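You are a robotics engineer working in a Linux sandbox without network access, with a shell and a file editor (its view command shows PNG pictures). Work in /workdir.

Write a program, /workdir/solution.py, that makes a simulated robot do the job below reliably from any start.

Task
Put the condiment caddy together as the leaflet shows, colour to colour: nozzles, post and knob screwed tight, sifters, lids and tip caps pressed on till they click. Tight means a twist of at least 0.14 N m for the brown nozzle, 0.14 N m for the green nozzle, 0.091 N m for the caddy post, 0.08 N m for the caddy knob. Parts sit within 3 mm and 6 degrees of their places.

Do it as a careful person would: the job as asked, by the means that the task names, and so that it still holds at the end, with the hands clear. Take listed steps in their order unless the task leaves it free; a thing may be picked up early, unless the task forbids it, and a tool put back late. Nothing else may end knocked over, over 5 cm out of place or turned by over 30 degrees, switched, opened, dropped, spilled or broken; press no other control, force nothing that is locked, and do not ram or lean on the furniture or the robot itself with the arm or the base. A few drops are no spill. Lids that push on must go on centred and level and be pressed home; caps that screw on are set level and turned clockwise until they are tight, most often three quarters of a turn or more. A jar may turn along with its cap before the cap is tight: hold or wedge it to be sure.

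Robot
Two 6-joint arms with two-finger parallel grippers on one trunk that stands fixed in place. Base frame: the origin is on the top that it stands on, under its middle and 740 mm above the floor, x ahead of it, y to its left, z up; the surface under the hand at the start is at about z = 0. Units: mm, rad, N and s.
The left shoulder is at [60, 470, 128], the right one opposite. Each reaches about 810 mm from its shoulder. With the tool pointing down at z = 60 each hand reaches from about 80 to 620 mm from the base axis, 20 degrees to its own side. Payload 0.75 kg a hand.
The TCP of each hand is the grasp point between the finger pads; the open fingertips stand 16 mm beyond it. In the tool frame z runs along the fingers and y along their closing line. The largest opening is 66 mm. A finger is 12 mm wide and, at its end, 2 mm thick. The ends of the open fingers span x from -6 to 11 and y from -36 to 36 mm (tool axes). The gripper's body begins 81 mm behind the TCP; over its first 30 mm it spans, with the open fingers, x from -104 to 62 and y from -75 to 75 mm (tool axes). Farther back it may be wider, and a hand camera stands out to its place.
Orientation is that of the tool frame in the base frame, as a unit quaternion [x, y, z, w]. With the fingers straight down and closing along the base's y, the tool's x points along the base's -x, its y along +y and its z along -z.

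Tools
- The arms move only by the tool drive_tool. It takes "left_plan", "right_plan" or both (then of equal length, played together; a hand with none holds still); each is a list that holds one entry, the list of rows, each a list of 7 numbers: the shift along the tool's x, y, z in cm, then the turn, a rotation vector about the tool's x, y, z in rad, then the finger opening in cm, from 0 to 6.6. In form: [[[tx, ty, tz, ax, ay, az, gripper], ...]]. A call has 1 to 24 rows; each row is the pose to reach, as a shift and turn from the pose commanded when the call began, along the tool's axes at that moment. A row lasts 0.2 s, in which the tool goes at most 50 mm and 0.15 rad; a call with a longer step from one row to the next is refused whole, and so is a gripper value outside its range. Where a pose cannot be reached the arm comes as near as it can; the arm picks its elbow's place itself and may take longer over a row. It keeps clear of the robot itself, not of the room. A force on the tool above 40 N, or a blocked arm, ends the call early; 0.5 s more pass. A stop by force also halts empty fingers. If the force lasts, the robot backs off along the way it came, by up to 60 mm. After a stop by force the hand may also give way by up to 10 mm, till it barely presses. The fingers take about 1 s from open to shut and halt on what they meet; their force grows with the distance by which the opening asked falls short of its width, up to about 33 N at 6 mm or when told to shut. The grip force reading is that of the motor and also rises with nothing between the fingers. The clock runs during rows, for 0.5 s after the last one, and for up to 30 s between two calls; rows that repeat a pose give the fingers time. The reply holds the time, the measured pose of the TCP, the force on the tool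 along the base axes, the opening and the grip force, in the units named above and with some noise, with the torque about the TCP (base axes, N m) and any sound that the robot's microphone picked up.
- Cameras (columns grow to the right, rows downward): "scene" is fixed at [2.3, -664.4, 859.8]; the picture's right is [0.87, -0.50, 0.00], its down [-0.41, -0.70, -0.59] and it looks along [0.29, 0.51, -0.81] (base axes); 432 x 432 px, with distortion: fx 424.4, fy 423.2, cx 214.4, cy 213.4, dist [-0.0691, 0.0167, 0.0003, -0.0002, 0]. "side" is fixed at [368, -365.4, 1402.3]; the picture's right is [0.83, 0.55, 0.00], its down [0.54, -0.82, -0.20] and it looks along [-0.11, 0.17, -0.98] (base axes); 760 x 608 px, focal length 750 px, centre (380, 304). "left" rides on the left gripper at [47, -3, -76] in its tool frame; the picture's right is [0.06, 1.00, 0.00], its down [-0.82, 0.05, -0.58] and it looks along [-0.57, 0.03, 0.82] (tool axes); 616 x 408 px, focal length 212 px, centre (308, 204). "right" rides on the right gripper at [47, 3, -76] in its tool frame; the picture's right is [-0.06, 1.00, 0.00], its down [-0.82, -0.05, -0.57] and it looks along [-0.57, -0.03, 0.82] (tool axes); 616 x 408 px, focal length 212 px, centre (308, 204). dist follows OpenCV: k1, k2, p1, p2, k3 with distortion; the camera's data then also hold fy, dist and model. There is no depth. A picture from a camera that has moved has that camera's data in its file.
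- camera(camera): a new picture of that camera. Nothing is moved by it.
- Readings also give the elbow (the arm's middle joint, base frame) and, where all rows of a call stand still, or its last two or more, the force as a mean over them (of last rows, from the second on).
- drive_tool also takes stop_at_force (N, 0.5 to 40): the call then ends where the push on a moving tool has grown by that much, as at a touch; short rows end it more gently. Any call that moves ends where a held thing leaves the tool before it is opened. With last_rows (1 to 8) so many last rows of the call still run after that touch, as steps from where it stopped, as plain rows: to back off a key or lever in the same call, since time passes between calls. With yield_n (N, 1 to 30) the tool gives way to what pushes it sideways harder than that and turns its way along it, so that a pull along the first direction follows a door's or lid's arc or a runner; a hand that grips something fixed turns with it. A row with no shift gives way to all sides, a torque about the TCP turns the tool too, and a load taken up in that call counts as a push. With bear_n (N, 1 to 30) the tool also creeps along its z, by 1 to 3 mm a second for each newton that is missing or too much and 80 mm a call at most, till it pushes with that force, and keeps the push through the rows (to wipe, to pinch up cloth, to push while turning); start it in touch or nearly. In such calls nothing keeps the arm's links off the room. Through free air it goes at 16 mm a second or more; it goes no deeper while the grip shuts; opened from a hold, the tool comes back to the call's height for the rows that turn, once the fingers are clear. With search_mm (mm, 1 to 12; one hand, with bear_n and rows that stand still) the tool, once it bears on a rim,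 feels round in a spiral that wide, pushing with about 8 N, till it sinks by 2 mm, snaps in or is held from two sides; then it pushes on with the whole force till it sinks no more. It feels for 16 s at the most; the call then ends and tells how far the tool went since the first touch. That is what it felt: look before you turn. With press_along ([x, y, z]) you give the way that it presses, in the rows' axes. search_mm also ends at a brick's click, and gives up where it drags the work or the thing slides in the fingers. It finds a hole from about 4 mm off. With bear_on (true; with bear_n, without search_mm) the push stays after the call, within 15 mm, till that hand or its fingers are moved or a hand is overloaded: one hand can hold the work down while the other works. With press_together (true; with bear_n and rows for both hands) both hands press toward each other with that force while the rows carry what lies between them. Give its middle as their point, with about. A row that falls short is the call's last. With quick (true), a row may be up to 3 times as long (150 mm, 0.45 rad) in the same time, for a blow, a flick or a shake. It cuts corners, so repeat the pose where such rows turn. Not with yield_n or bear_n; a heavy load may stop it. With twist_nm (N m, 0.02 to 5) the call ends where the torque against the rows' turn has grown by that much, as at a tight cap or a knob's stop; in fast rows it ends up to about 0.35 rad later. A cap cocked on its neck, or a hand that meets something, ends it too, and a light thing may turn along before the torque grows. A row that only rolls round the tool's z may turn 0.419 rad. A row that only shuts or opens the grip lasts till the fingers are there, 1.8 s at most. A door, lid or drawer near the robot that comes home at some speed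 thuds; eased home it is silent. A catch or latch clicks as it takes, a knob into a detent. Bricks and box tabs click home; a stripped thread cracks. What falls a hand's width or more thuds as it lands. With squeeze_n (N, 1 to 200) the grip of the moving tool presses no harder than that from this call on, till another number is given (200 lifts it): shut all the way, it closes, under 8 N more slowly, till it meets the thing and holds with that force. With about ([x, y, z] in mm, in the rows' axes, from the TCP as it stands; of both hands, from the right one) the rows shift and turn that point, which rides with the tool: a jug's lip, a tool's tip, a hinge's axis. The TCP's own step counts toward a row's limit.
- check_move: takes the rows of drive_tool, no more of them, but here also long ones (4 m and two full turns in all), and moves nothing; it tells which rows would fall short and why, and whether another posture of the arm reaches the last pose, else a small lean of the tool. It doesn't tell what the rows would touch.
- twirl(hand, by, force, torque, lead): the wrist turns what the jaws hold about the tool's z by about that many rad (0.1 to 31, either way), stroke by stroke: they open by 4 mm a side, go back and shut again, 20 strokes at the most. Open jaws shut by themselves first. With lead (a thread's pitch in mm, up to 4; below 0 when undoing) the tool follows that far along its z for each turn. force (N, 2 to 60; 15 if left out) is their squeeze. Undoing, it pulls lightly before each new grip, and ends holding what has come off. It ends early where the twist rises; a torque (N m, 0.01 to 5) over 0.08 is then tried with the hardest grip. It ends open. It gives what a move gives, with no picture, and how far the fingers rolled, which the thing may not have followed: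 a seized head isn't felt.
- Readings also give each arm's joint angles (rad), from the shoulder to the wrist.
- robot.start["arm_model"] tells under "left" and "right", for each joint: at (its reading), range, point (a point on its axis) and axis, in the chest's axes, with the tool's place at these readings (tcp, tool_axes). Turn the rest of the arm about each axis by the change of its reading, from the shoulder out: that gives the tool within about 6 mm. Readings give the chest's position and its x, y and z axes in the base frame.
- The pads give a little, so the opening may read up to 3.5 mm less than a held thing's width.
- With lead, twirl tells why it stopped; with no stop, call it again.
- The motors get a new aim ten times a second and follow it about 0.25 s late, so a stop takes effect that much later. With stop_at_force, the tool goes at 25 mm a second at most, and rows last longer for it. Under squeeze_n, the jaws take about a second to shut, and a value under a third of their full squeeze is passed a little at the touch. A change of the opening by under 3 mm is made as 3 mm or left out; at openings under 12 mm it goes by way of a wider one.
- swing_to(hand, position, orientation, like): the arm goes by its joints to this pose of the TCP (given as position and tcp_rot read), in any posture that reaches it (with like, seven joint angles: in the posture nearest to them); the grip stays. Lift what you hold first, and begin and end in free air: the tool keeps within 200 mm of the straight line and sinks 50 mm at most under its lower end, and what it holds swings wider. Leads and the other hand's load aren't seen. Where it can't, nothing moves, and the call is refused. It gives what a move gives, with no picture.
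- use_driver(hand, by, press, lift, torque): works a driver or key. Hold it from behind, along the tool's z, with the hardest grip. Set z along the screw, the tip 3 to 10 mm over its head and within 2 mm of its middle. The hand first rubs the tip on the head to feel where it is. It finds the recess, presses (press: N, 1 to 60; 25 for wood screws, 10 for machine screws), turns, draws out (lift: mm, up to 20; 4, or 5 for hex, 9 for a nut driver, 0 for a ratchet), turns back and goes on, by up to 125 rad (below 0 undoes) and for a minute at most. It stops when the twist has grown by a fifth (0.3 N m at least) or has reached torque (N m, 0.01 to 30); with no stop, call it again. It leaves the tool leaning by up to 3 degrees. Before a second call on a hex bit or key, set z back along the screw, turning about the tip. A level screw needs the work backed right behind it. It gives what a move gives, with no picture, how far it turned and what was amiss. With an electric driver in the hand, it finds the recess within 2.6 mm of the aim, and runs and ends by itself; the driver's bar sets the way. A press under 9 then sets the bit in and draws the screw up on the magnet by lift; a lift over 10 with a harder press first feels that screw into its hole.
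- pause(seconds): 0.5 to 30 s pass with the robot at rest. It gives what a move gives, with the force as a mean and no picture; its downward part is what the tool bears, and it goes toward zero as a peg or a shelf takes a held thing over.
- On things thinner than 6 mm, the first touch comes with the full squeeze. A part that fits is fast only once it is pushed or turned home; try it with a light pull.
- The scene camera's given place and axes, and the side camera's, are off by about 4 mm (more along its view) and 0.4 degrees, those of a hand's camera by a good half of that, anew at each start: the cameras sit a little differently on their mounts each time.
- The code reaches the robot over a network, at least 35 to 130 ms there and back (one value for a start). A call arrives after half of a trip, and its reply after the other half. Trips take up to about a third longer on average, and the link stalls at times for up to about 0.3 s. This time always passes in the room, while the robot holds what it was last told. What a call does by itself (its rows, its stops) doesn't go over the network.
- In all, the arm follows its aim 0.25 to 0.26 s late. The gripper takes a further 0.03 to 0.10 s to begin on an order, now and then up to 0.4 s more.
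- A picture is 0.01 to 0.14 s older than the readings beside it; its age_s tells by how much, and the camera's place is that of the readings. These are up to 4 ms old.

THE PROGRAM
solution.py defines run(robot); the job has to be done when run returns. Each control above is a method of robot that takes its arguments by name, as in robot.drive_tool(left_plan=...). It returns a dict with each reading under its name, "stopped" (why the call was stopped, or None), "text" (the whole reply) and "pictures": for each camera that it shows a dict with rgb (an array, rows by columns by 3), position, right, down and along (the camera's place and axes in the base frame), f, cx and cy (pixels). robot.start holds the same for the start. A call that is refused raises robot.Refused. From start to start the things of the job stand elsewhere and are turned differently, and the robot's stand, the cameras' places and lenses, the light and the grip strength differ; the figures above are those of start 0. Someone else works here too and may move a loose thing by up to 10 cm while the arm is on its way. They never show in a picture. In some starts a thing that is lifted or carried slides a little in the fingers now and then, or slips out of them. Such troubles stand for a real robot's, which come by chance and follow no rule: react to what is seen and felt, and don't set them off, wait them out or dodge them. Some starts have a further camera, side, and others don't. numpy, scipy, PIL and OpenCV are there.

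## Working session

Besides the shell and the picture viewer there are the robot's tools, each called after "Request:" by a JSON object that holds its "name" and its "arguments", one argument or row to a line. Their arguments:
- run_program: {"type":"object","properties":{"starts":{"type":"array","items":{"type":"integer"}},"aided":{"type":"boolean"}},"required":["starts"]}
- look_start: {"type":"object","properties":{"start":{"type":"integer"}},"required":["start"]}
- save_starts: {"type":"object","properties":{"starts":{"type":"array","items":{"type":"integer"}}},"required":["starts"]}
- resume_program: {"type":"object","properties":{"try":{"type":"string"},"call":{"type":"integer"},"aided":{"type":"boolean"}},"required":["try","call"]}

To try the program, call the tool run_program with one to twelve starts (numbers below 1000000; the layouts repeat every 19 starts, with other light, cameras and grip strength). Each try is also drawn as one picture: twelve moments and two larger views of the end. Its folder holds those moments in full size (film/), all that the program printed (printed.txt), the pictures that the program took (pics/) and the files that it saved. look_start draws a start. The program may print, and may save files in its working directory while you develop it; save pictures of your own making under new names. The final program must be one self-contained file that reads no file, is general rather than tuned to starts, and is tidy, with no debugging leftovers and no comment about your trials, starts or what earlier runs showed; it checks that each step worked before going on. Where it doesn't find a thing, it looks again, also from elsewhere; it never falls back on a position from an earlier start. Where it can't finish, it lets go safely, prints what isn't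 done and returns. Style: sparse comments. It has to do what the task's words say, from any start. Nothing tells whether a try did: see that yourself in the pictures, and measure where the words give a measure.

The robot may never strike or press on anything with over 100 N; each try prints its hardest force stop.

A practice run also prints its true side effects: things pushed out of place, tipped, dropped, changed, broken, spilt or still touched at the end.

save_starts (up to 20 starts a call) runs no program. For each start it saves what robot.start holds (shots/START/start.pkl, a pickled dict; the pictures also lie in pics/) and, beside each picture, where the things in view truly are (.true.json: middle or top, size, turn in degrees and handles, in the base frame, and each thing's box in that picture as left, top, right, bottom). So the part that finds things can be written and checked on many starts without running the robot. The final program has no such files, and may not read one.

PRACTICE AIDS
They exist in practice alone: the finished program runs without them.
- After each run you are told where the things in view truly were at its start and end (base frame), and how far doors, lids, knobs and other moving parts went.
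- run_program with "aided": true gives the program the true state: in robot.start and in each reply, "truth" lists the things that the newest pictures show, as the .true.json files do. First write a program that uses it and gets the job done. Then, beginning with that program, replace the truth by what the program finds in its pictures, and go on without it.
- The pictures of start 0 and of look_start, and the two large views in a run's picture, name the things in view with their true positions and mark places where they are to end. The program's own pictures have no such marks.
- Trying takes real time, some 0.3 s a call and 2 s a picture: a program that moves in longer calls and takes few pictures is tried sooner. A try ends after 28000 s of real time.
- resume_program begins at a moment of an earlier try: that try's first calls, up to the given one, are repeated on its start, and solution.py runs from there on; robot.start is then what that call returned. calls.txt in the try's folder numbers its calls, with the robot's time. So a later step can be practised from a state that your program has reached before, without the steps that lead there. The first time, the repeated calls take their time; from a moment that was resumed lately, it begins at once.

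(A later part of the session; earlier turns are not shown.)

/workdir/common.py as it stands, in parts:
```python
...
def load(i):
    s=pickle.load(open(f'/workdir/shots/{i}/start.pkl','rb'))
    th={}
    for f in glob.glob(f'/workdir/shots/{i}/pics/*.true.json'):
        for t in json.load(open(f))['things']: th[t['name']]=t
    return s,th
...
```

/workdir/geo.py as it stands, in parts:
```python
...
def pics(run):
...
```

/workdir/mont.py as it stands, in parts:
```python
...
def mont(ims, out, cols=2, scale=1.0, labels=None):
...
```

View /workdir/v/a.png

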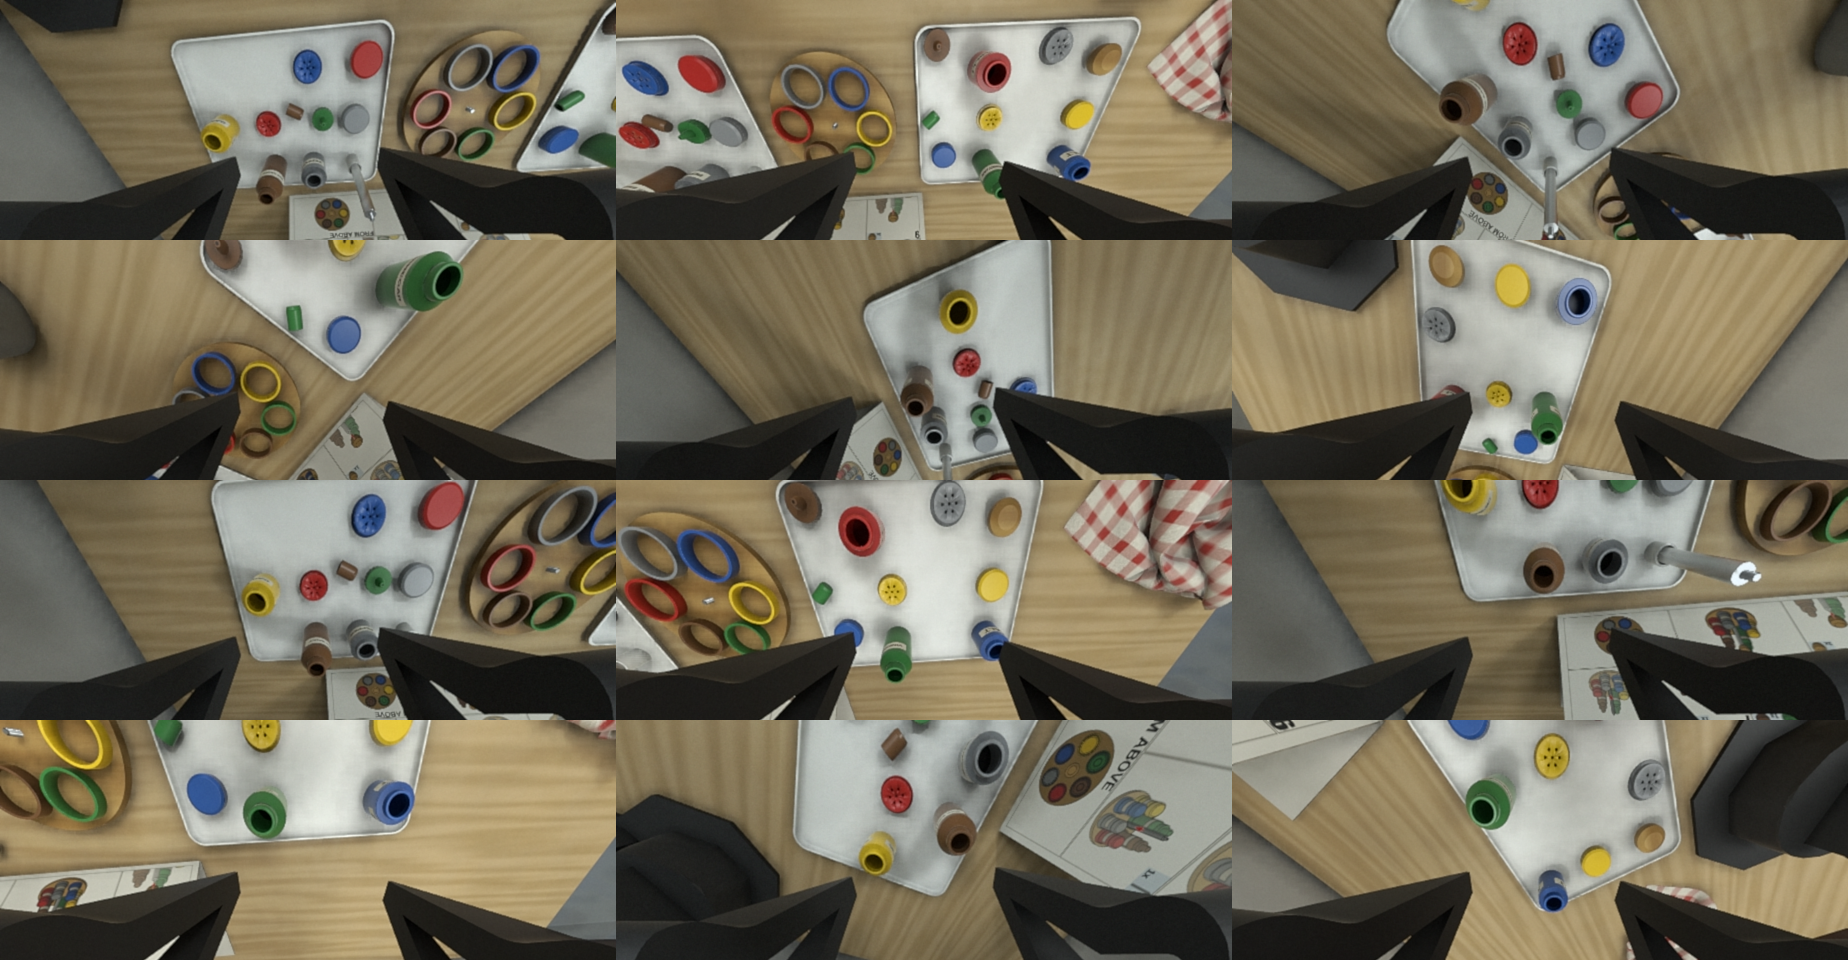

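```bash
cd /workdir && ls && cat dev0.py kin.py common.py mont.py && cat solution.py
```

```text
G.pkl
P0.pkl
P1.pkl
T0.pkl
__pycache__
col.pkl
common.py
dev0.py
geo.py
kin.py
mont.py
pics
runs
shots
solution.py
start0
t1.py
t2.py
t3.py
t4.py
t5.py
t6.py
t7.py
t8.py
v
import os, sys, time, pickle
import numpy as np, cv2
from scipy.spatial.transform import Rotation as Rot

def tool(yaw=0.0, pitch=0.0):
    R0 = np.diag([-1.0, 1.0, -1.0])
    return Rot.from_euler('z', yaw).as_matrix() @ Rot.from_euler('y', -pitch).as_matrix() @ R0

class Log:
    def __init__(s, robot):
        s._r = robot; s.start = robot.start; s.Refused = robot.Refused
        s._f = open('log.pkl', 'wb'); s._put('start', {}, robot.start)
    def _put(s, name, kw, rep):
        rep = dict(rep)
        rep['pictures'] = {c: {**p, 'rgb': cv2.imencode('.png', p['rgb'])[1]} for c, p in rep.get('pictures', {}).items()}
        pickle.dump((name, kw, rep), s._f); s._f.flush()
    def __getattr__(s, name):
        def f(**kw):
            rep = getattr(s._r, name)(**kw); s._put(name, kw, rep); return rep
        return f

def read_log(path):
    out = []
    with open(path if path.endswith('.pkl') else path + '/log.pkl', 'rb') as f:
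        while True:
            try: e = pickle.load(f)
            except EOFError: break
            out.append(e)
    return out
def dec(p):
    return {**p, 'rgb': cv2.imdecode(p['rgb'], 1)} if p['rgb'].ndim < 3 else p

class Arm:
    def __init__(s, robot, side):
        s.r, s.side = robot, side
        s.p = np.array(robot.start[side + '_position'], float)
        s.R = Rot.from_quat(robot.start[side + '_tcp_rot']).as_matrix()
        s.g = 6.6
    def go(s, p, R=None, g=None, still=2, **kw):
        if g is not None: s.g = g
        if R is None: R = s.R
        p = np.array(p, float)
        d = s.R.T @ (p - s.p); w = Rot.from_matrix(s.R.T @ R).as_rotvec()
        n = int(max(np.linalg.norm(d) / 35, np.linalg.norm(w) / 0.14)) + 1
        rows = [[*(d * k / n / 10), *(w * k / n), s.g] for k in range(1, n + 1)]
        rows = (rows + [rows[-1]] * still)[:24]
        rep = s.r.drive_tool(**{s.side + '_plan': [[[float(x) for x in r] for r in rows]]}, **kw)
        s.p, s.R = p, R
        Rm = Rot.from_quat(rep[s.side + '_tcp_rot']).as_matrix()
        print('go', s.side, p.round(1), 'err', (np.array(rep[s.side + '_position']) - p).round(1), np.degrees(Rot.from_matrix(Rm @ R.T).as_rotvec()).round(2), rep['stopped'], rep['t'], rep[s.side + '_force'], rep[s.side + '_gripper_width'])
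        return rep
    def snap(s):
        return s.r.camera(camera=s.side)
import numpy as np
from scipy.spatial.transform import Rotation as Rot
def rv(w): return Rot.from_rotvec(w).as_matrix()
AX=np.array([[0,0,1],[0,1,0],[0,1,0],[1,0,0],[0,1,0],[1,0,0.]])
LINK=np.array([[59.55,0,300],[300,0,0],[0,0,0],[199.7,0,0]])
def canon(rep,side):
    q=np.delete(np.array(rep[side+'_joint angles'],float),2)
    return q*([-1,1,1,-1,1,-1] if side=='left' else 1)
def fk(q,side):
    p=np.array([60,470 if side=='left' else -470,128.]); R=np.eye(3); A=[];P=[]
    off=[[0,0,0],[59.55,0,300],[300,0,0],[0,0,0],[0,0,0],[199.7,0,0]]
    for i in range(6):
        A.append(R@AX[i]); P.append(p); R=R@rv(AX[i]*(q[i]-(np.pi/2 if i==2 else 0))); p=p+R@off[i]
    return p,R@np.array([[0,0,1],[0,1,0],[-1,0,0.]]),np.array(A),np.array(P)
import pickle, json, glob, numpy as np, cv2
def load(i):
    s=pickle.load(open(f'/workdir/shots/{i}/start.pkl','rb'))
    th={}
    for f in glob.glob(f'/workdir/shots/{i}/pics/*.true.json'):
        for t in json.load(open(f))['things']: th[t['name']]=t
    return s,th
def proj(p,X):
    X=np.asarray(X,float)-p['position']
    z=X@p['along']; x=X@p['right']/z; y=X@p['down']/z
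    if 'dist' in p:
        k1,k2,p1,p2,k3=p['dist']; r=x*x+y*y; k=1+r*(k1+r*(k2+r*k3))
        x,y=x*k+2*p1*x*y+p2*(r+2*x*x), y*k+p1*(r+2*y*y)+2*p2*x*y
    return np.stack([p['f']*x+p['cx'],p.get('fy',p['f'])*y+p['cy']],-1)
def top(p,z=10,res=1.0,xr=(-50,700),yr=(-650,650)):
    xs=np.arange(xr[1],xr[0],-res); ys=np.arange(yr[1],yr[0],-res)
    X,Y=np.meshgrid(xs,ys,indexing='ij')
    uv=proj(p,np.stack([X,Y,X*0+z],-1)).astype(np.float32)
    return cv2.remap(p['rgb'],uv[...,0],uv[...,1],cv2.INTER_CUBIC)[...,::-1].copy()
import sys, cv2, numpy as np
def mont(ims, out, cols=2, scale=1.0, labels=None):
    ims=[cv2.imread(m) if isinstance(m,str) else m for m in ims]
    ims=[cv2.resize(np.ascontiguousarray(m),None,fx=scale,fy=scale,interpolation=cv2.INTER_CUBIC if scale>1 else cv2.INTER_AREA) for m in ims]
    h=max(m.shape[0] for m in ims); w=max(m.shape[1] for m in ims)
    rows=(len(ims)+cols-1)//cols
    o=np.zeros((rows*h,cols*w,3),np.uint8)
    for i,m in enumerate(ims):
        r,c=divmod(i,cols); o[r*h:r*h+m.shape[0],c*w:c*w+m.shape[1]]=m
        if labels: cv2.putText(o,str(labels[i]),(c*w+4,r*h+16),0,0.55,(0,255,255),1,cv2.LINE_AA)
    cv2.imwrite(out,o)
if __name__=='__main__':
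    out,cols,scale=sys.argv[1],int(sys.argv[2]),float(sys.argv[3])
    mont(sys.argv[4:],out,cols,scale,[a.split('/')[-1] for a in sys.argv[4:]])
import sys; sys.path.insert(0,'/workdir')
from dev0 import *
import dev0
dev0.print = lambda *a: None
def run(robot):
    robot = Log(robot)
    R, L = Arm(robot, 'right'), Arm(robot, 'left')
    c = np.array([t for t in robot.start['truth'] if 'caddy' in t['name']][0]['centre'])
    def both(f):
        plans = {}; n = 1; mv = []
        for A, sg in ((R, -1), (L, 1)):
            p, M = f(sg); p = np.array(p, float)
            d = A.R.T @ (p - A.p); w = Rot.from_matrix(A.R.T @ M).as_rotvec()
            n = max(n, int(max(np.linalg.norm(d) / 45, np.linalg.norm(w) / 0.145)) + 1); mv.append((A, d, w)); A.p, A.R = p, M
        for A, d, w in mv:
            rows = [[*map(float, d * min(k, n) / n / 10), *map(float, w * min(k, n) / n), 6.6] for k in range(1, n + 2)]
            plans[A.side + '_plan'] = [rows]
        robot.drive_tool(**plans); R.snap(); L.snap()
    both(lambda s: ([240, s * 180, 290], tool()))
    both(lambda s: ([310, s * 190, 240], tool(-s * 0.9)))
    both(lambda s: ([340, c[1] * .7 + s * 340, 260], tool(-s * 1.3)))
    both(lambda s: ([270, c[1] * .7 + s * 290, 260], tool()))
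    both(lambda s: ([385, c[1] * .7 + s * 290, 250], tool()))
    both(lambda s: ([330, c[1] * .7 + s * 290, 250], tool(s * 1.1)))
```

```bash
cd /workdir && cat geo.py && cat shots/0/pics/000_scene.true.json | head -c 5000; ls shots/0 shots/0/pics start0 start0/pics runs
```

```text
# offline geometry fit
import numpy as np, cv2, pickle
from scipy.spatial.transform import Rotation as Rot
from dev0 import read_log, dec
np.set_printoptions(suppress=True,precision=2,linewidth=200)
G=dict(sh_r=21,sh_z=58,sh_nr=14,sh_h=68,sh_in=11.5,
 cr_r=21,cr_z=85,cr_z2=97,cr_r2=15,cr_nr=13.5,cr_h=110,cr_in=11,
 si_fr=20.5,si_fz=1.5,si_r=17.5,si_h=14,
 li_r=21.5,li_z=17,li_r2=19,li_h=20,
 no_r=17,no_z=15,no_r2=5.5,no_r3=3,no_h=35,
 ca_r=9.5,ca_z=22,ca_r2=7.5,ca_h=25,
 kn_r0=10,kn_z1=14,kn_r=17,kn_z2=24,kn_r3=11,kn_h=32,
 po_r=7,po_z=145,po_r2=3,po_h=157, so_r=11,so_h=30,so_in=8.5,
 cd_r=92,cd_z=12,rg_c=62,rg_o=26,rg_i=22.5,rg_h=32,st_r=3,st_h=24,
 tr_a=117,tr_b=150,tr_c=20,tr_z=13,tr_w=3)
def segs(k,G):
    g=type('g',(),G)
    return {'shaker':[(0,g.sh_z,g.sh_r,g.sh_r,0),(g.sh_z,g.sh_h,g.sh_nr,g.sh_nr,g.sh_in)],
     'cruet':[(0,g.cr_z,g.cr_r,g.cr_r,0),(g.cr_z,g.cr_z2,g.cr_r,g.cr_r2,0),(g.cr_z2,g.cr_h,g.cr_nr,g.cr_nr,g.cr_in)],
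     'sifter':[(0,g.si_fz,g.si_fr,g.si_fr,0),(g.si_fz,g.si_h,g.si_r,g.si_r,0)],
     'lid':[(0,g.li_z,g.li_r,g.li_r,0),(g.li_z,g.li_h,g.li_r,g.li_r2,0)],
     'nozzle':[(0,g.no_z,g.no_r,g.no_r,0),(g.no_z,g.no_h,g.no_r2,g.no_r3,0)],
     'cap':[(0,g.ca_z,g.ca_r,g.ca_r,0),(g.ca_z,g.ca_h,g.ca_r,g.ca_r2,0)],
     'knob':[(0,g.kn_z1,g.kn_r0,g.kn_r,0),(g.kn_z1,g.kn_z2,g.kn_r,g.kn_r,0),(g.kn_z2,g.kn_h,g.kn_r,g.kn_r3,0)],
     'post':[(0,g.po_z,g.po_r,g.po_r,0),(g.po_z,g.po_h,g.po_r2,g.po_r2,0)],
     'socket':[(0,g.so_h,g.so_r,g.so_r,g.so_in)],
     'caddy':[(0,g.cd_z,g.cd_r,g.cd_r,0),(g.cd_z,g.st_h,g.st_r,g.st_r,0)],
     'ring':[(g.cd_z,g.rg_h,g.rg_o,g.rg_o,g.rg_i)]}[k]
def world(T,G):
    out=[]
    for n,(k,x,y,z,yaw) in T.items():
        out.append((n,k,np.array([x,y,z]),yaw))
        if k=='caddy':
            for i in range(6):
                a=yaw+i*np.pi/3
                out.append((f'ring{i}','ring',np.array([x+G['rg_c']*np.cos(a),y+G['rg_c']*np.sin(a),0]),0))
    return out
def samples(T,G,C):
    X=[];D=[];O=[]
    for n,k,p,yaw in world(T,G):
        if k=='tray':
            for w in (0,G['tr_w']):
                a,b,c=G['tr_a']-w,G['tr_b']-w,G['tr_c']
                t=np.linspace(-1,1,40); R=Rot.from_euler('z',yaw).as_matrix()
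                for sg in (-1,1):
                    X+=[np.c_[t*0+sg*a,t*(b-c),t*0+G['tr_z']]@R.T+p,np.c_[t*(a-c),t*0+sg*b,t*0+G['tr_z']]@R.T+p]
                    D+=[np.tile(R[:,1],(40,1)),np.tile(R[:,0],(40,1))]; O+=[(n,'w%d'%(w>0))]*80
            continue
        S=segs(k,G); circ=[]
        for i,(z0,z1,r0,r1,ri) in enumerate(S):
            if i==0 or S[i-1][3]!=r0: circ.append((r0,z0,f'b{i}'))
            circ.append((r1,z1,f't{i}'))
            if ri: circ.append((ri,z1,f'i{i}'))
            d=C-p; rho=np.hypot(*d[:2]); az=np.arctan2(d[1],d[0]); kk=(r1-r0)/(z1-z0)
            cs=(r0+kk*(d[2]-z0))/rho
            m={'shaker':(12,3),'cruet':(16,3,3),'post':(24,4),'socket':(6,),'nozzle':(3,6),'caddy':(0,4),'sifter':(0,3),'lid':(4,0),'cap':(6,0),'knob':(4,3,3),'ring':(4,)}[k][i]
            t=(np.arange(m)+.5)/max(m,1)
            for sg in (-1,1):
                a=az+sg*np.arccos(np.clip(cs,-1,1)); e=np.array([np.cos(a),np.sin(a),0])
                X.append(p+np.outer(r0+t*(r1-r0),e)+np.outer(z0+t*(z1-z0),[0,0,1])+(abs(cs)>=1)*np.array([0,0,-500]))
                D.append(np.tile(e*(r1-r0)+[0,0,z1-z0],(m,1))); O+=[(n,f's{i}')]*m
        for r,z,tag in circ:
            m={'caddy':90,'ring':36,'cap':16,'post':10,'socket':16}.get(k,30)
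            if (k,tag[1]) in (('caddy','1'),('nozzle','1')): m=8
            a=np.arange(m)*2*np.pi/m
            X.append(p+np.c_[r*np.cos(a),r*np.sin(a),a*0+z]); D.append(np.c_[-np.sin(a),np.cos(a),a*0]); O+=[(n,tag)]*m
    return np.vstack(X),np.vstack(D),np.array(O)
def hidden(X,C,T,G):
    h=X[:,2]<-1; d=C-X; dd=(d[:,:2]**2).sum(1)+1e-9; dz=np.where(abs(d[:,2])<1e-6,1e-6,d[:,2])
    for n,k,p,yaw in world(T,G):
        if k=='tray': continue
        x=X-p; ts=-(x[:,:2]*d[:,:2]).sum(1)/dd
        for z0,z1,r0,r1,ri in segs(k,G):
            a,b=(z0+.1-x[:,2])/dz,(z1-.1-x[:,2])/dz
            a,b=np.maximum(np.minimum(a,b),0),np.minimum(np.maximum(a,b),1)
            rad=lambda t:np.hypot(x[:,0]+t*d[:,0],x[:,1]+t*d[:,1])
            R=lambda t:r0+(r1-r0)*(x[:,2]+t*dz-z0)/(z1-z0)
            t=np.clip(ts,a,b)
            inside=np.minimum(rad(t)-R(t),np.minimum(rad(a)-R(a),rad(b)-R(b)))<-.05
            h|=(a<b)&inside&(np.maximum(rad(a),rad(b))>ri+.05)
    return h
def proj(R,C,X):
    x=(X-C)@R
    return 212.3*x[:,:2]/np.maximum(x[:,2:],1)+[307.5,203.5]
def feat(rgb):
    g=rgb.astype(np.float32); g=cv2.GaussianBlur(g,(0,0),0.6)
    return np.dstack([g.mean(2),(g[...,0]-g[...,1]),(g[...,0]+g[...,1])/2-g[...,2]]).astype(np.float32)
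def fingermask(rgb):
    m=np.zeros(rgb.shape[:2],np.uint8); m[145:]=1
    d=(cv2.blur(rgb,(3,3)).max(2)<75)&(m>0)
    n,l=cv2.connectedComponents(cv2.morphologyEx(d.astype(np.uint8),cv2.MORPH_OPEN,np.ones((5,5))))
    m=np.isin(l,[l[380,30],l[380,590]])&(l>0)
    m=cv2.dilate(m.astype(np.uint8),np.ones((13,13)))
    m[175:,:215]=1; m[175:,400:]=1
    return m
def measure(F,mask,R,C,T,G,L):
    X,D,O=samples(T,G,C); u=proj(R,C,X)
    t=proj(R,C,X+D*.01)-u; t/=np.linalg.norm(t,axis=1,keepdims=True)+1e-12; n=np.c_[t[:,1],-t[:,0]]
    ok=(u[:,0]>3)&(u[:,0]<612)&(u[:,1]>3)&(u[:,1]<404)&((X-C)@R[:,2]>20)
    ok[ok]=mask[u[ok,1].astype(int),u[ok,0].astype(int)]==0
    ok[ok]=~hidden(X[ok],C,T,G)
    i=np.flatnonzero(ok); s=np.arange(-L-1,L+1.01,.5)
    P=sum(cv2.remap(F,(u[i,None]+n[i,None]*s[:,None]+k*t[i,None]).astype(np.float32),None,cv2.INTER_CUBIC,borderMode=cv2.BORDER_REPLICATE) for k in (-1,0,1))/3
    g=np.linalg.norm(P[:,2:]-P[:,:-2],axis=2); s=s[1:-1]
    pk=(g[:,1:-1]>=g[:,:-2])&(g[:,1:-1]>g[:,2:])&(g[:,1:-1]>3)
    sc=np.where(pk,np.minimum(g[:,1:-1],40)**.7*np.exp(-.5*(s[1:-1]/(L*.6))**2),0); j=sc.argmax(1)+1; r=np.arange(len(i))
    a,b,c=g[r,j-1],g[r,j],g[r,j+1]; d=s[j]+.5*np.clip(.5*(a-c)/np.minimum(a-2*b+c,-1e-6),-.5,.5)
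    good=sc.max(1)>0
    return dict(i=i[good],X=X[i][good],n=n[i][good],m=(u[i]+n[i]*d[:,None])[good],g=b[good],O=O[i][good],all=u[i],nall=len(i))
def camJ(R,C,X,n):
    x=(X-C)@R; g=np.c_[n,-(n*x[:,:2]).sum(1)/x[:,2]]*212.3/x[:,2:]@R.T
    return g,np.c_[-g,-np.cross(X-C,g)]
def fitcam(F,mask,R,C,T,G,Ls=(8,6,4,3,2,2)):
    for L in Ls:
        M=measure(F,mask,R,C,T,G,L)
        for it in range(4):
            r=((M['m']-proj(R,C,M['X']))*M['n']).sum(1); _,J=camJ(R,C,M['X'],M['n'])
            w=np.minimum(M['g']/15,1)/(1+(r/(L/3.5))**2)**2
            dx=np.linalg.solve(J.T@(J*w[:,None])+np.diag([.02]*3+[50]*3),J.T@(w*r))
            C=C+dx[:3]; R=Rot.from_rotvec(dx[3:]).as_matrix()@R
    return R,C,(abs(r)<.8).sum()/M['nall'],M
def draw(rgb,R,C,T,G,sc=3):
    M=measure(feat(rgb),fingermask(rgb),R,C,T,G,2)
    im=cv2.resize(rgb[...,::-1],None,fx=sc,fy=sc,interpolation=cv2.INTER_CUBIC)
    for u in M['all']: cv2.circle(im,tuple(((u+.5)*sc*16-8).astype(int)),14,(255,0,255),-1,cv2.LINE_AA,4)
    return im
def pics(run):
    out=[]
    for e in read_log(run):
        if e[0]=='camera':
            side=list(e[2]['pictures'])[0]
            if side in ('left','right'):
                p=dec(e[2]['pictures'][side]); out.append(dict(side=side,rgb=p['rgb'],R0=np.c_[p['right'],p['down'],p['along']],C0=p['position'],rep=last))
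        else: last=e[2]
    return out
{"time_s": 0.0, "things": [{"name": "condiment caddy", "centre": [364.0, -138.0, 16.0], "size": [184.0, 184.0, 32.0], "yaw": -100.0, "tilt": 0, "foot_top_z": [0.0, 32.0], "box": [225, 174, 269, 237]}, {"name": "blue salt shaker", "centre": [424.0, 240.0, 38.0], "size": [42.0, 42.0, 68.0], "yaw": -102.0, "tilt": 0, "foot_top_z": [4.0, 72.0], "box": [174, 91, 189, 116]}, {"name": "grey pepper shaker", "centre": [424.0, -380.0, 38.0], "size": [42.0, 42.0, 68.0], "yaw": -78.0, "tilt": 0, "foot_top_z": [4.0, 72.0], "box": [301, 247, 325, 276]}, {"name": "brown soy sauce cruet", "centre": [424.0, -450.0, 59.0], "size": [42.0, 42.0, 110.0], "yaw": -114.0, "tilt": 0, "foot_top_z": [4.0, 114.0], "box": [321, 264, 350, 301]}, {"name": "red chilli shaker", "centre": [415.0, 171.0, 38.0], "size": [42.0, 42.0, 68.0], "yaw": -122.0, "tilt": 0, "foot_top_z": [4.0, 72.0], "box": [183, 105, 194, 129]}, {"name": "yellow garlic shaker", "centre": [350.0, -520.0, 38.0], "size": [42.0, 42.0, 68.0], "yaw": -78.0, "tilt": 0, "foot_top_z": [4.0, 72.0], "box": [314, 316, 341, 345]}, {"name": "green vinegar cruet", "centre": [380.0, 89.0, 59.0], "size": [42.0, 42.0, 110.0], "yaw": 111.0, "tilt": 0, "foot_top_z": [4.0, 114.0], "box": [185, 115, 194, 151]}, {"name": "blue sifter", "centre": [284.0, -396.0, 11.0], "size": [41.0, 41.0, 14.0], "yaw": 34.0, "tilt": 0, "foot_top_z": [4.0, 18.0], "box": [254, 293, 274, 312]}, {"name": "blue shaker lid", "centre": [265.0, 101.0, 14.0], "size": [43.0, 43.0, 20.0], "yaw": -26.0, "tilt": 0, "foot_top_z": [4.0, 24.0], "box": [146, 150, 163, 166]}, {"name": "grey sifter", "centre": [276.0, 170.0, 11.0], "size": [41.0, 41.0, 14.0], "yaw": 90.0, "tilt": 0, "foot_top_z": [4.0, 18.0], "box": [140, 136, 155, 149]}, {"name": "grey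 shaker lid", "centre": [346.0, -293.0, 14.0], "size": [43.0, 43.0, 20.0], "yaw": 167.0, "tilt": 0, "foot_top_z": [4.0, 24.0], "box": [252, 243, 270, 263]}, {"name": "brown nozzle", "centre": [276.0, 30.0, 22.0], "size": [34.0, 34.0, 35.0], "yaw": 90.0, "tilt": 0, "foot_top_z": [4.0, 39.0], "box": [163, 166, 174, 176]}, {"name": "brown tip cap", "centre": [276.0, -450.0, 17.0], "size": [19.0, 19.0, 25.0], "yaw": 90.0, "tilt": 0, "foot_top_z": [4.0, 29.0], "box": [271, 317, 281, 330]}, {"name": "red sifter", "centre": [350.0, -450.0, 11.0], "size": [41.0, 41.0, 14.0], "yaw": 90.0, "tilt": 0, "foot_top_z": [4.0, 18.0], "box": [293, 299, 313, 318]}, {"name": "red shaker lid", "centre": [267.0, -317.0, 14.0], "size": [43.0, 43.0, 20.0], "yaw": 165.0, "tilt": 0, "foot_top_z": [4.0, 24.0], "box": [228, 267, 248, 287]}, {"name": "yellow sifter", "centre": [360.0, 17.0, 11.0], "size": [41.0, 41.0, 14.0], "yaw": 141.0, "tilt": 0, "foot_top_z": [4.0, 18.0]}]}runs:
002_start0
003_start0
004_start0
005_start1
005_start12
005_start15
005_start17
005_start7
005_start9

shots/0:
pics
start.pkl

shots/0/pics:
000_left.json
000_left.png
000_left.true.json
000_right.json
000_right.png
000_right.true.json
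000_scene.json
000_scene.png
000_scene.true.json
000_side.json
000_side.png
000_side.true.json

start0:
pics

start0/pics:
000_left.json
000_left.png
000_right.json
000_right.png
000_scene.json
000_scene.png
000_side.json
000_side.png
```

View /workdir/start0/pics/000_scene.png

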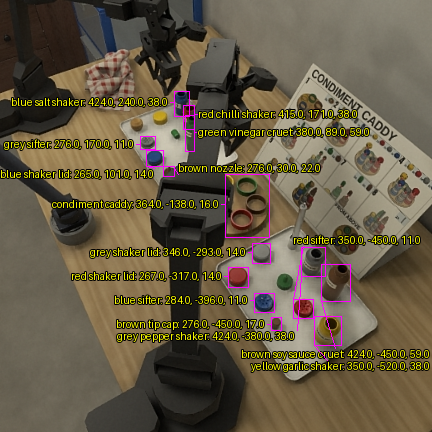

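```bash
cd /workdir && ls v runs/005_start7 runs/005_start7/pics | head -100; cat t8.py | head -80; python3 -c "
import pickle;print(pickle.load(open('G.pkl','rb')))"
```

```text
runs/005_start7:
calls.txt
film
film.png
log.pkl
pics
printed.txt
solution.py

runs/005_start7/pics:
000_left.json
000_left.png
000_right.json
000_right.png
000_scene.json
000_scene.png
000_side.json
000_side.png
002_right.json
002_right.png
003_left.json
003_left.png
005_right.json
005_right.png
006_left.json
006_left.png
009_right.json
009_right.png
010_left.json
010_left.png
012_right.json
012_right.png
013_left.json
013_left.png
015_right.json
015_right.png
016_left.json
016_left.png
019_right.json
019_right.png
020_left.json
020_left.png

v:
a.png
b.png
c.png
d.png
from geo import *
G=pickle.load(open('G.pkl','rb'))
P=pickle.load(open('P1.pkl','rb')); P0,T0=pickle.load(open('P0.pkl','rb')); T0['wood knob']=T0.pop('knob')
for p in P0: p['T']=T0; p['st']=0
rng=np.random.default_rng(0); data={}
for p in P+P0[8:60:2]+P0[68::2]:
    if p['q']<.68: continue
    T=p['T']; X=[];lab=[]
    for n,k,c,yaw in world(T,G):
        if k=='tray':
            X.append(c+np.c_[rng.uniform(-110,110,600),rng.uniform(-140,140,600),np.full(600,4.)]); lab+=['tray']*600
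            X.append(c+np.c_[rng.uniform(-200,-140,200),rng.uniform(-140,140,200),np.full(200,0.)]); lab+=['table']*200; continue
        name=['red','brown','green','yellow','blue','grey'][int(n[-1])] if k=='ring' else n.split()[0]
        for z0,z1,r0,r1,ri in segs(k,G):
            a=rng.uniform(0,7,120); t=rng.uniform(.15,.85,120); r=r0+t*(r1-r0)
            if not(k in('shaker','cruet') and z0==0): X.append(c+np.c_[r*np.cos(a),r*np.sin(a),z0+t*(z1-z0)]); lab+=[name]*120
            r=ri+(r1-ri)*np.sqrt(t); X.append(c+np.c_[r*np.cos(a),r*np.sin(a),z1+0*t]); lab+=[name]*120
    X=np.vstack(X); lab=np.array(lab); u=proj(p['R'],p['C'],X); ok=(u[:,0]>3)&(u[:,0]<612)&(u[:,1]>3)&(u[:,1]<404)
    ok[ok]=p['mask'][u[ok,1].astype(int),u[ok,0].astype(int)]==0; ok[ok]=~hidden(X[ok],p['C'],T,G)
    col=p['rgb'][u[ok,1].round().astype(int),u[ok,0].round().astype(int)].astype(float); lab=lab[ok]
    if (lab=='tray').sum()<30: continue
    w=np.median(col[lab=='tray'],0); data.setdefault('W',[]).append((p['st'],p['side'],*w))
    for l in set(lab): data.setdefault(l,[]).append(np.c_[col[lab==l]/w,np.full((lab==l).sum(),p['st']*2+(p['side']=='right'))])
W=data.pop('W')
for st in (0,1,7,9):
    for side in('left','right'): print(st,side,[(int(w[3]),round(w[2]/w[3],2),round(w[4]/w[3],2)) for w in W if w[:2]==(st,side)][:6].__repr__().replace('np.float64',''))
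data={k:np.vstack(v) for k,v in data.items()}; pickle.dump(data,open('col.pkl','wb'))
for k,v in sorted(data.items()):
    hsv=cv2.cvtColor(v[None,:,:3].astype(np.float32),cv2.COLOR_RGB2HSV)[0]; h=(hsv[:,0]+60)%360-60; pc=[3,15,50,85,97]
    print(f'{k:9s}',np.median(v[:,:3],0),'H',np.percentile(h,pc).round(),'S',np.percentile(hsv[:,1],pc),'V',np.percentile(hsv[:,2],pc), 'Hmed',np.array([np.median(h[v[:,3]==s]) for s in np.unique(v[:,3])]).round()[[0,1,2,3,-2,-1]])
{'sh_r': np.float64(20.385976255826534), 'sh_z': np.float64(57.60403557673173), 'sh_nr': np.float64(13.92196719409779), 'sh_h': np.float64(67.9994211100789), 'sh_in': np.float64(11.018685339909556), 'cr_r': np.float64(20.408996339692706), 'cr_z': np.float64(84.33257589204717), 'cr_z2': np.float64(97.71597428461338), 'cr_r2': np.float64(13.134873332045377), 'cr_nr': np.float64(12.108690863169798), 'cr_h': np.float64(109.99956371683892), 'cr_in': np.float64(11.544947892128937), 'si_fr': np.float64(20.772278301903434), 'si_fz': np.float64(0.26296679464139533), 'si_r': np.float64(17.689308418658978), 'si_h': np.float64(12.794662710334082), 'li_r': np.float64(20.994457478646687), 'li_z': np.float64(16.60003365118914), 'li_r2': np.float64(18.18192269888619), 'li_h': np.float64(19.99984595553872), 'no_r': np.float64(16.79117311254393), 'no_z': np.float64(14.360109554596168), 'no_r2': np.float64(5.370700796644184), 'no_r3': np.float64(2.9216015983203336), 'no_h': np.float64(34.99991287469249), 'ca_r': np.float64(9.172513110883326), 'ca_z': np.float64(19.805961917214923), 'ca_r2': np.float64(8.001426426816174), 'ca_h': np.float64(24.999917425652193), 'kn_r0': np.float64(11.125989218230592), 'kn_z1': np.float64(13.767902153919554), 'kn_r': np.float64(17.765115894035812), 'kn_z2': np.float64(25.60225390982415), 'kn_r3':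 np.float64(11.130313401607877), 'kn_h': np.float64(32.64822590152345), 'po_r': np.float64(7.4121241907857875), 'po_z': np.float64(145.1108468632667), 'po_r2': np.float64(2.916815236623519), 'po_h': np.float64(155.81212749196584), 'so_r': np.float64(11.875152046195337), 'so_h': np.float64(32.11420055747772), 'so_in': np.float64(8.067397714023564), 'cd_r': np.float64(91.79149544907779), 'cd_z': np.float64(15.428313337810478), 'rg_c': np.float64(59.94820756536903), 'rg_o': np.float64(25.91636518684033), 'rg_i': np.float64(22.820996606335658), 'rg_h': np.float64(31.99883379952146), 'st_r': np.float64(2.657329239163907), 'st_h': np.float64(25.11033930056023), 'tr_a': np.float64(117.85372459520924), 'tr_b': np.float64(150.3412326847671), 'tr_c': np.float64(24.635037261505364), 'tr_z': np.float64(11.136043595825727), 'tr_w': np.float64(2.73213194310423)}
```

```bash
cd /workdir && python3 - <<'E'
import geo,mont
P=geo.pics('runs/005_start9')
mont.mont([P[i]['rgb'][...,::-1] for i in (0,1,6,7,8,9)],'v/a.png',2,1.3,[str(i) for i in (0,1,6,7,8,9)])
E
```

```text
(no output)
```

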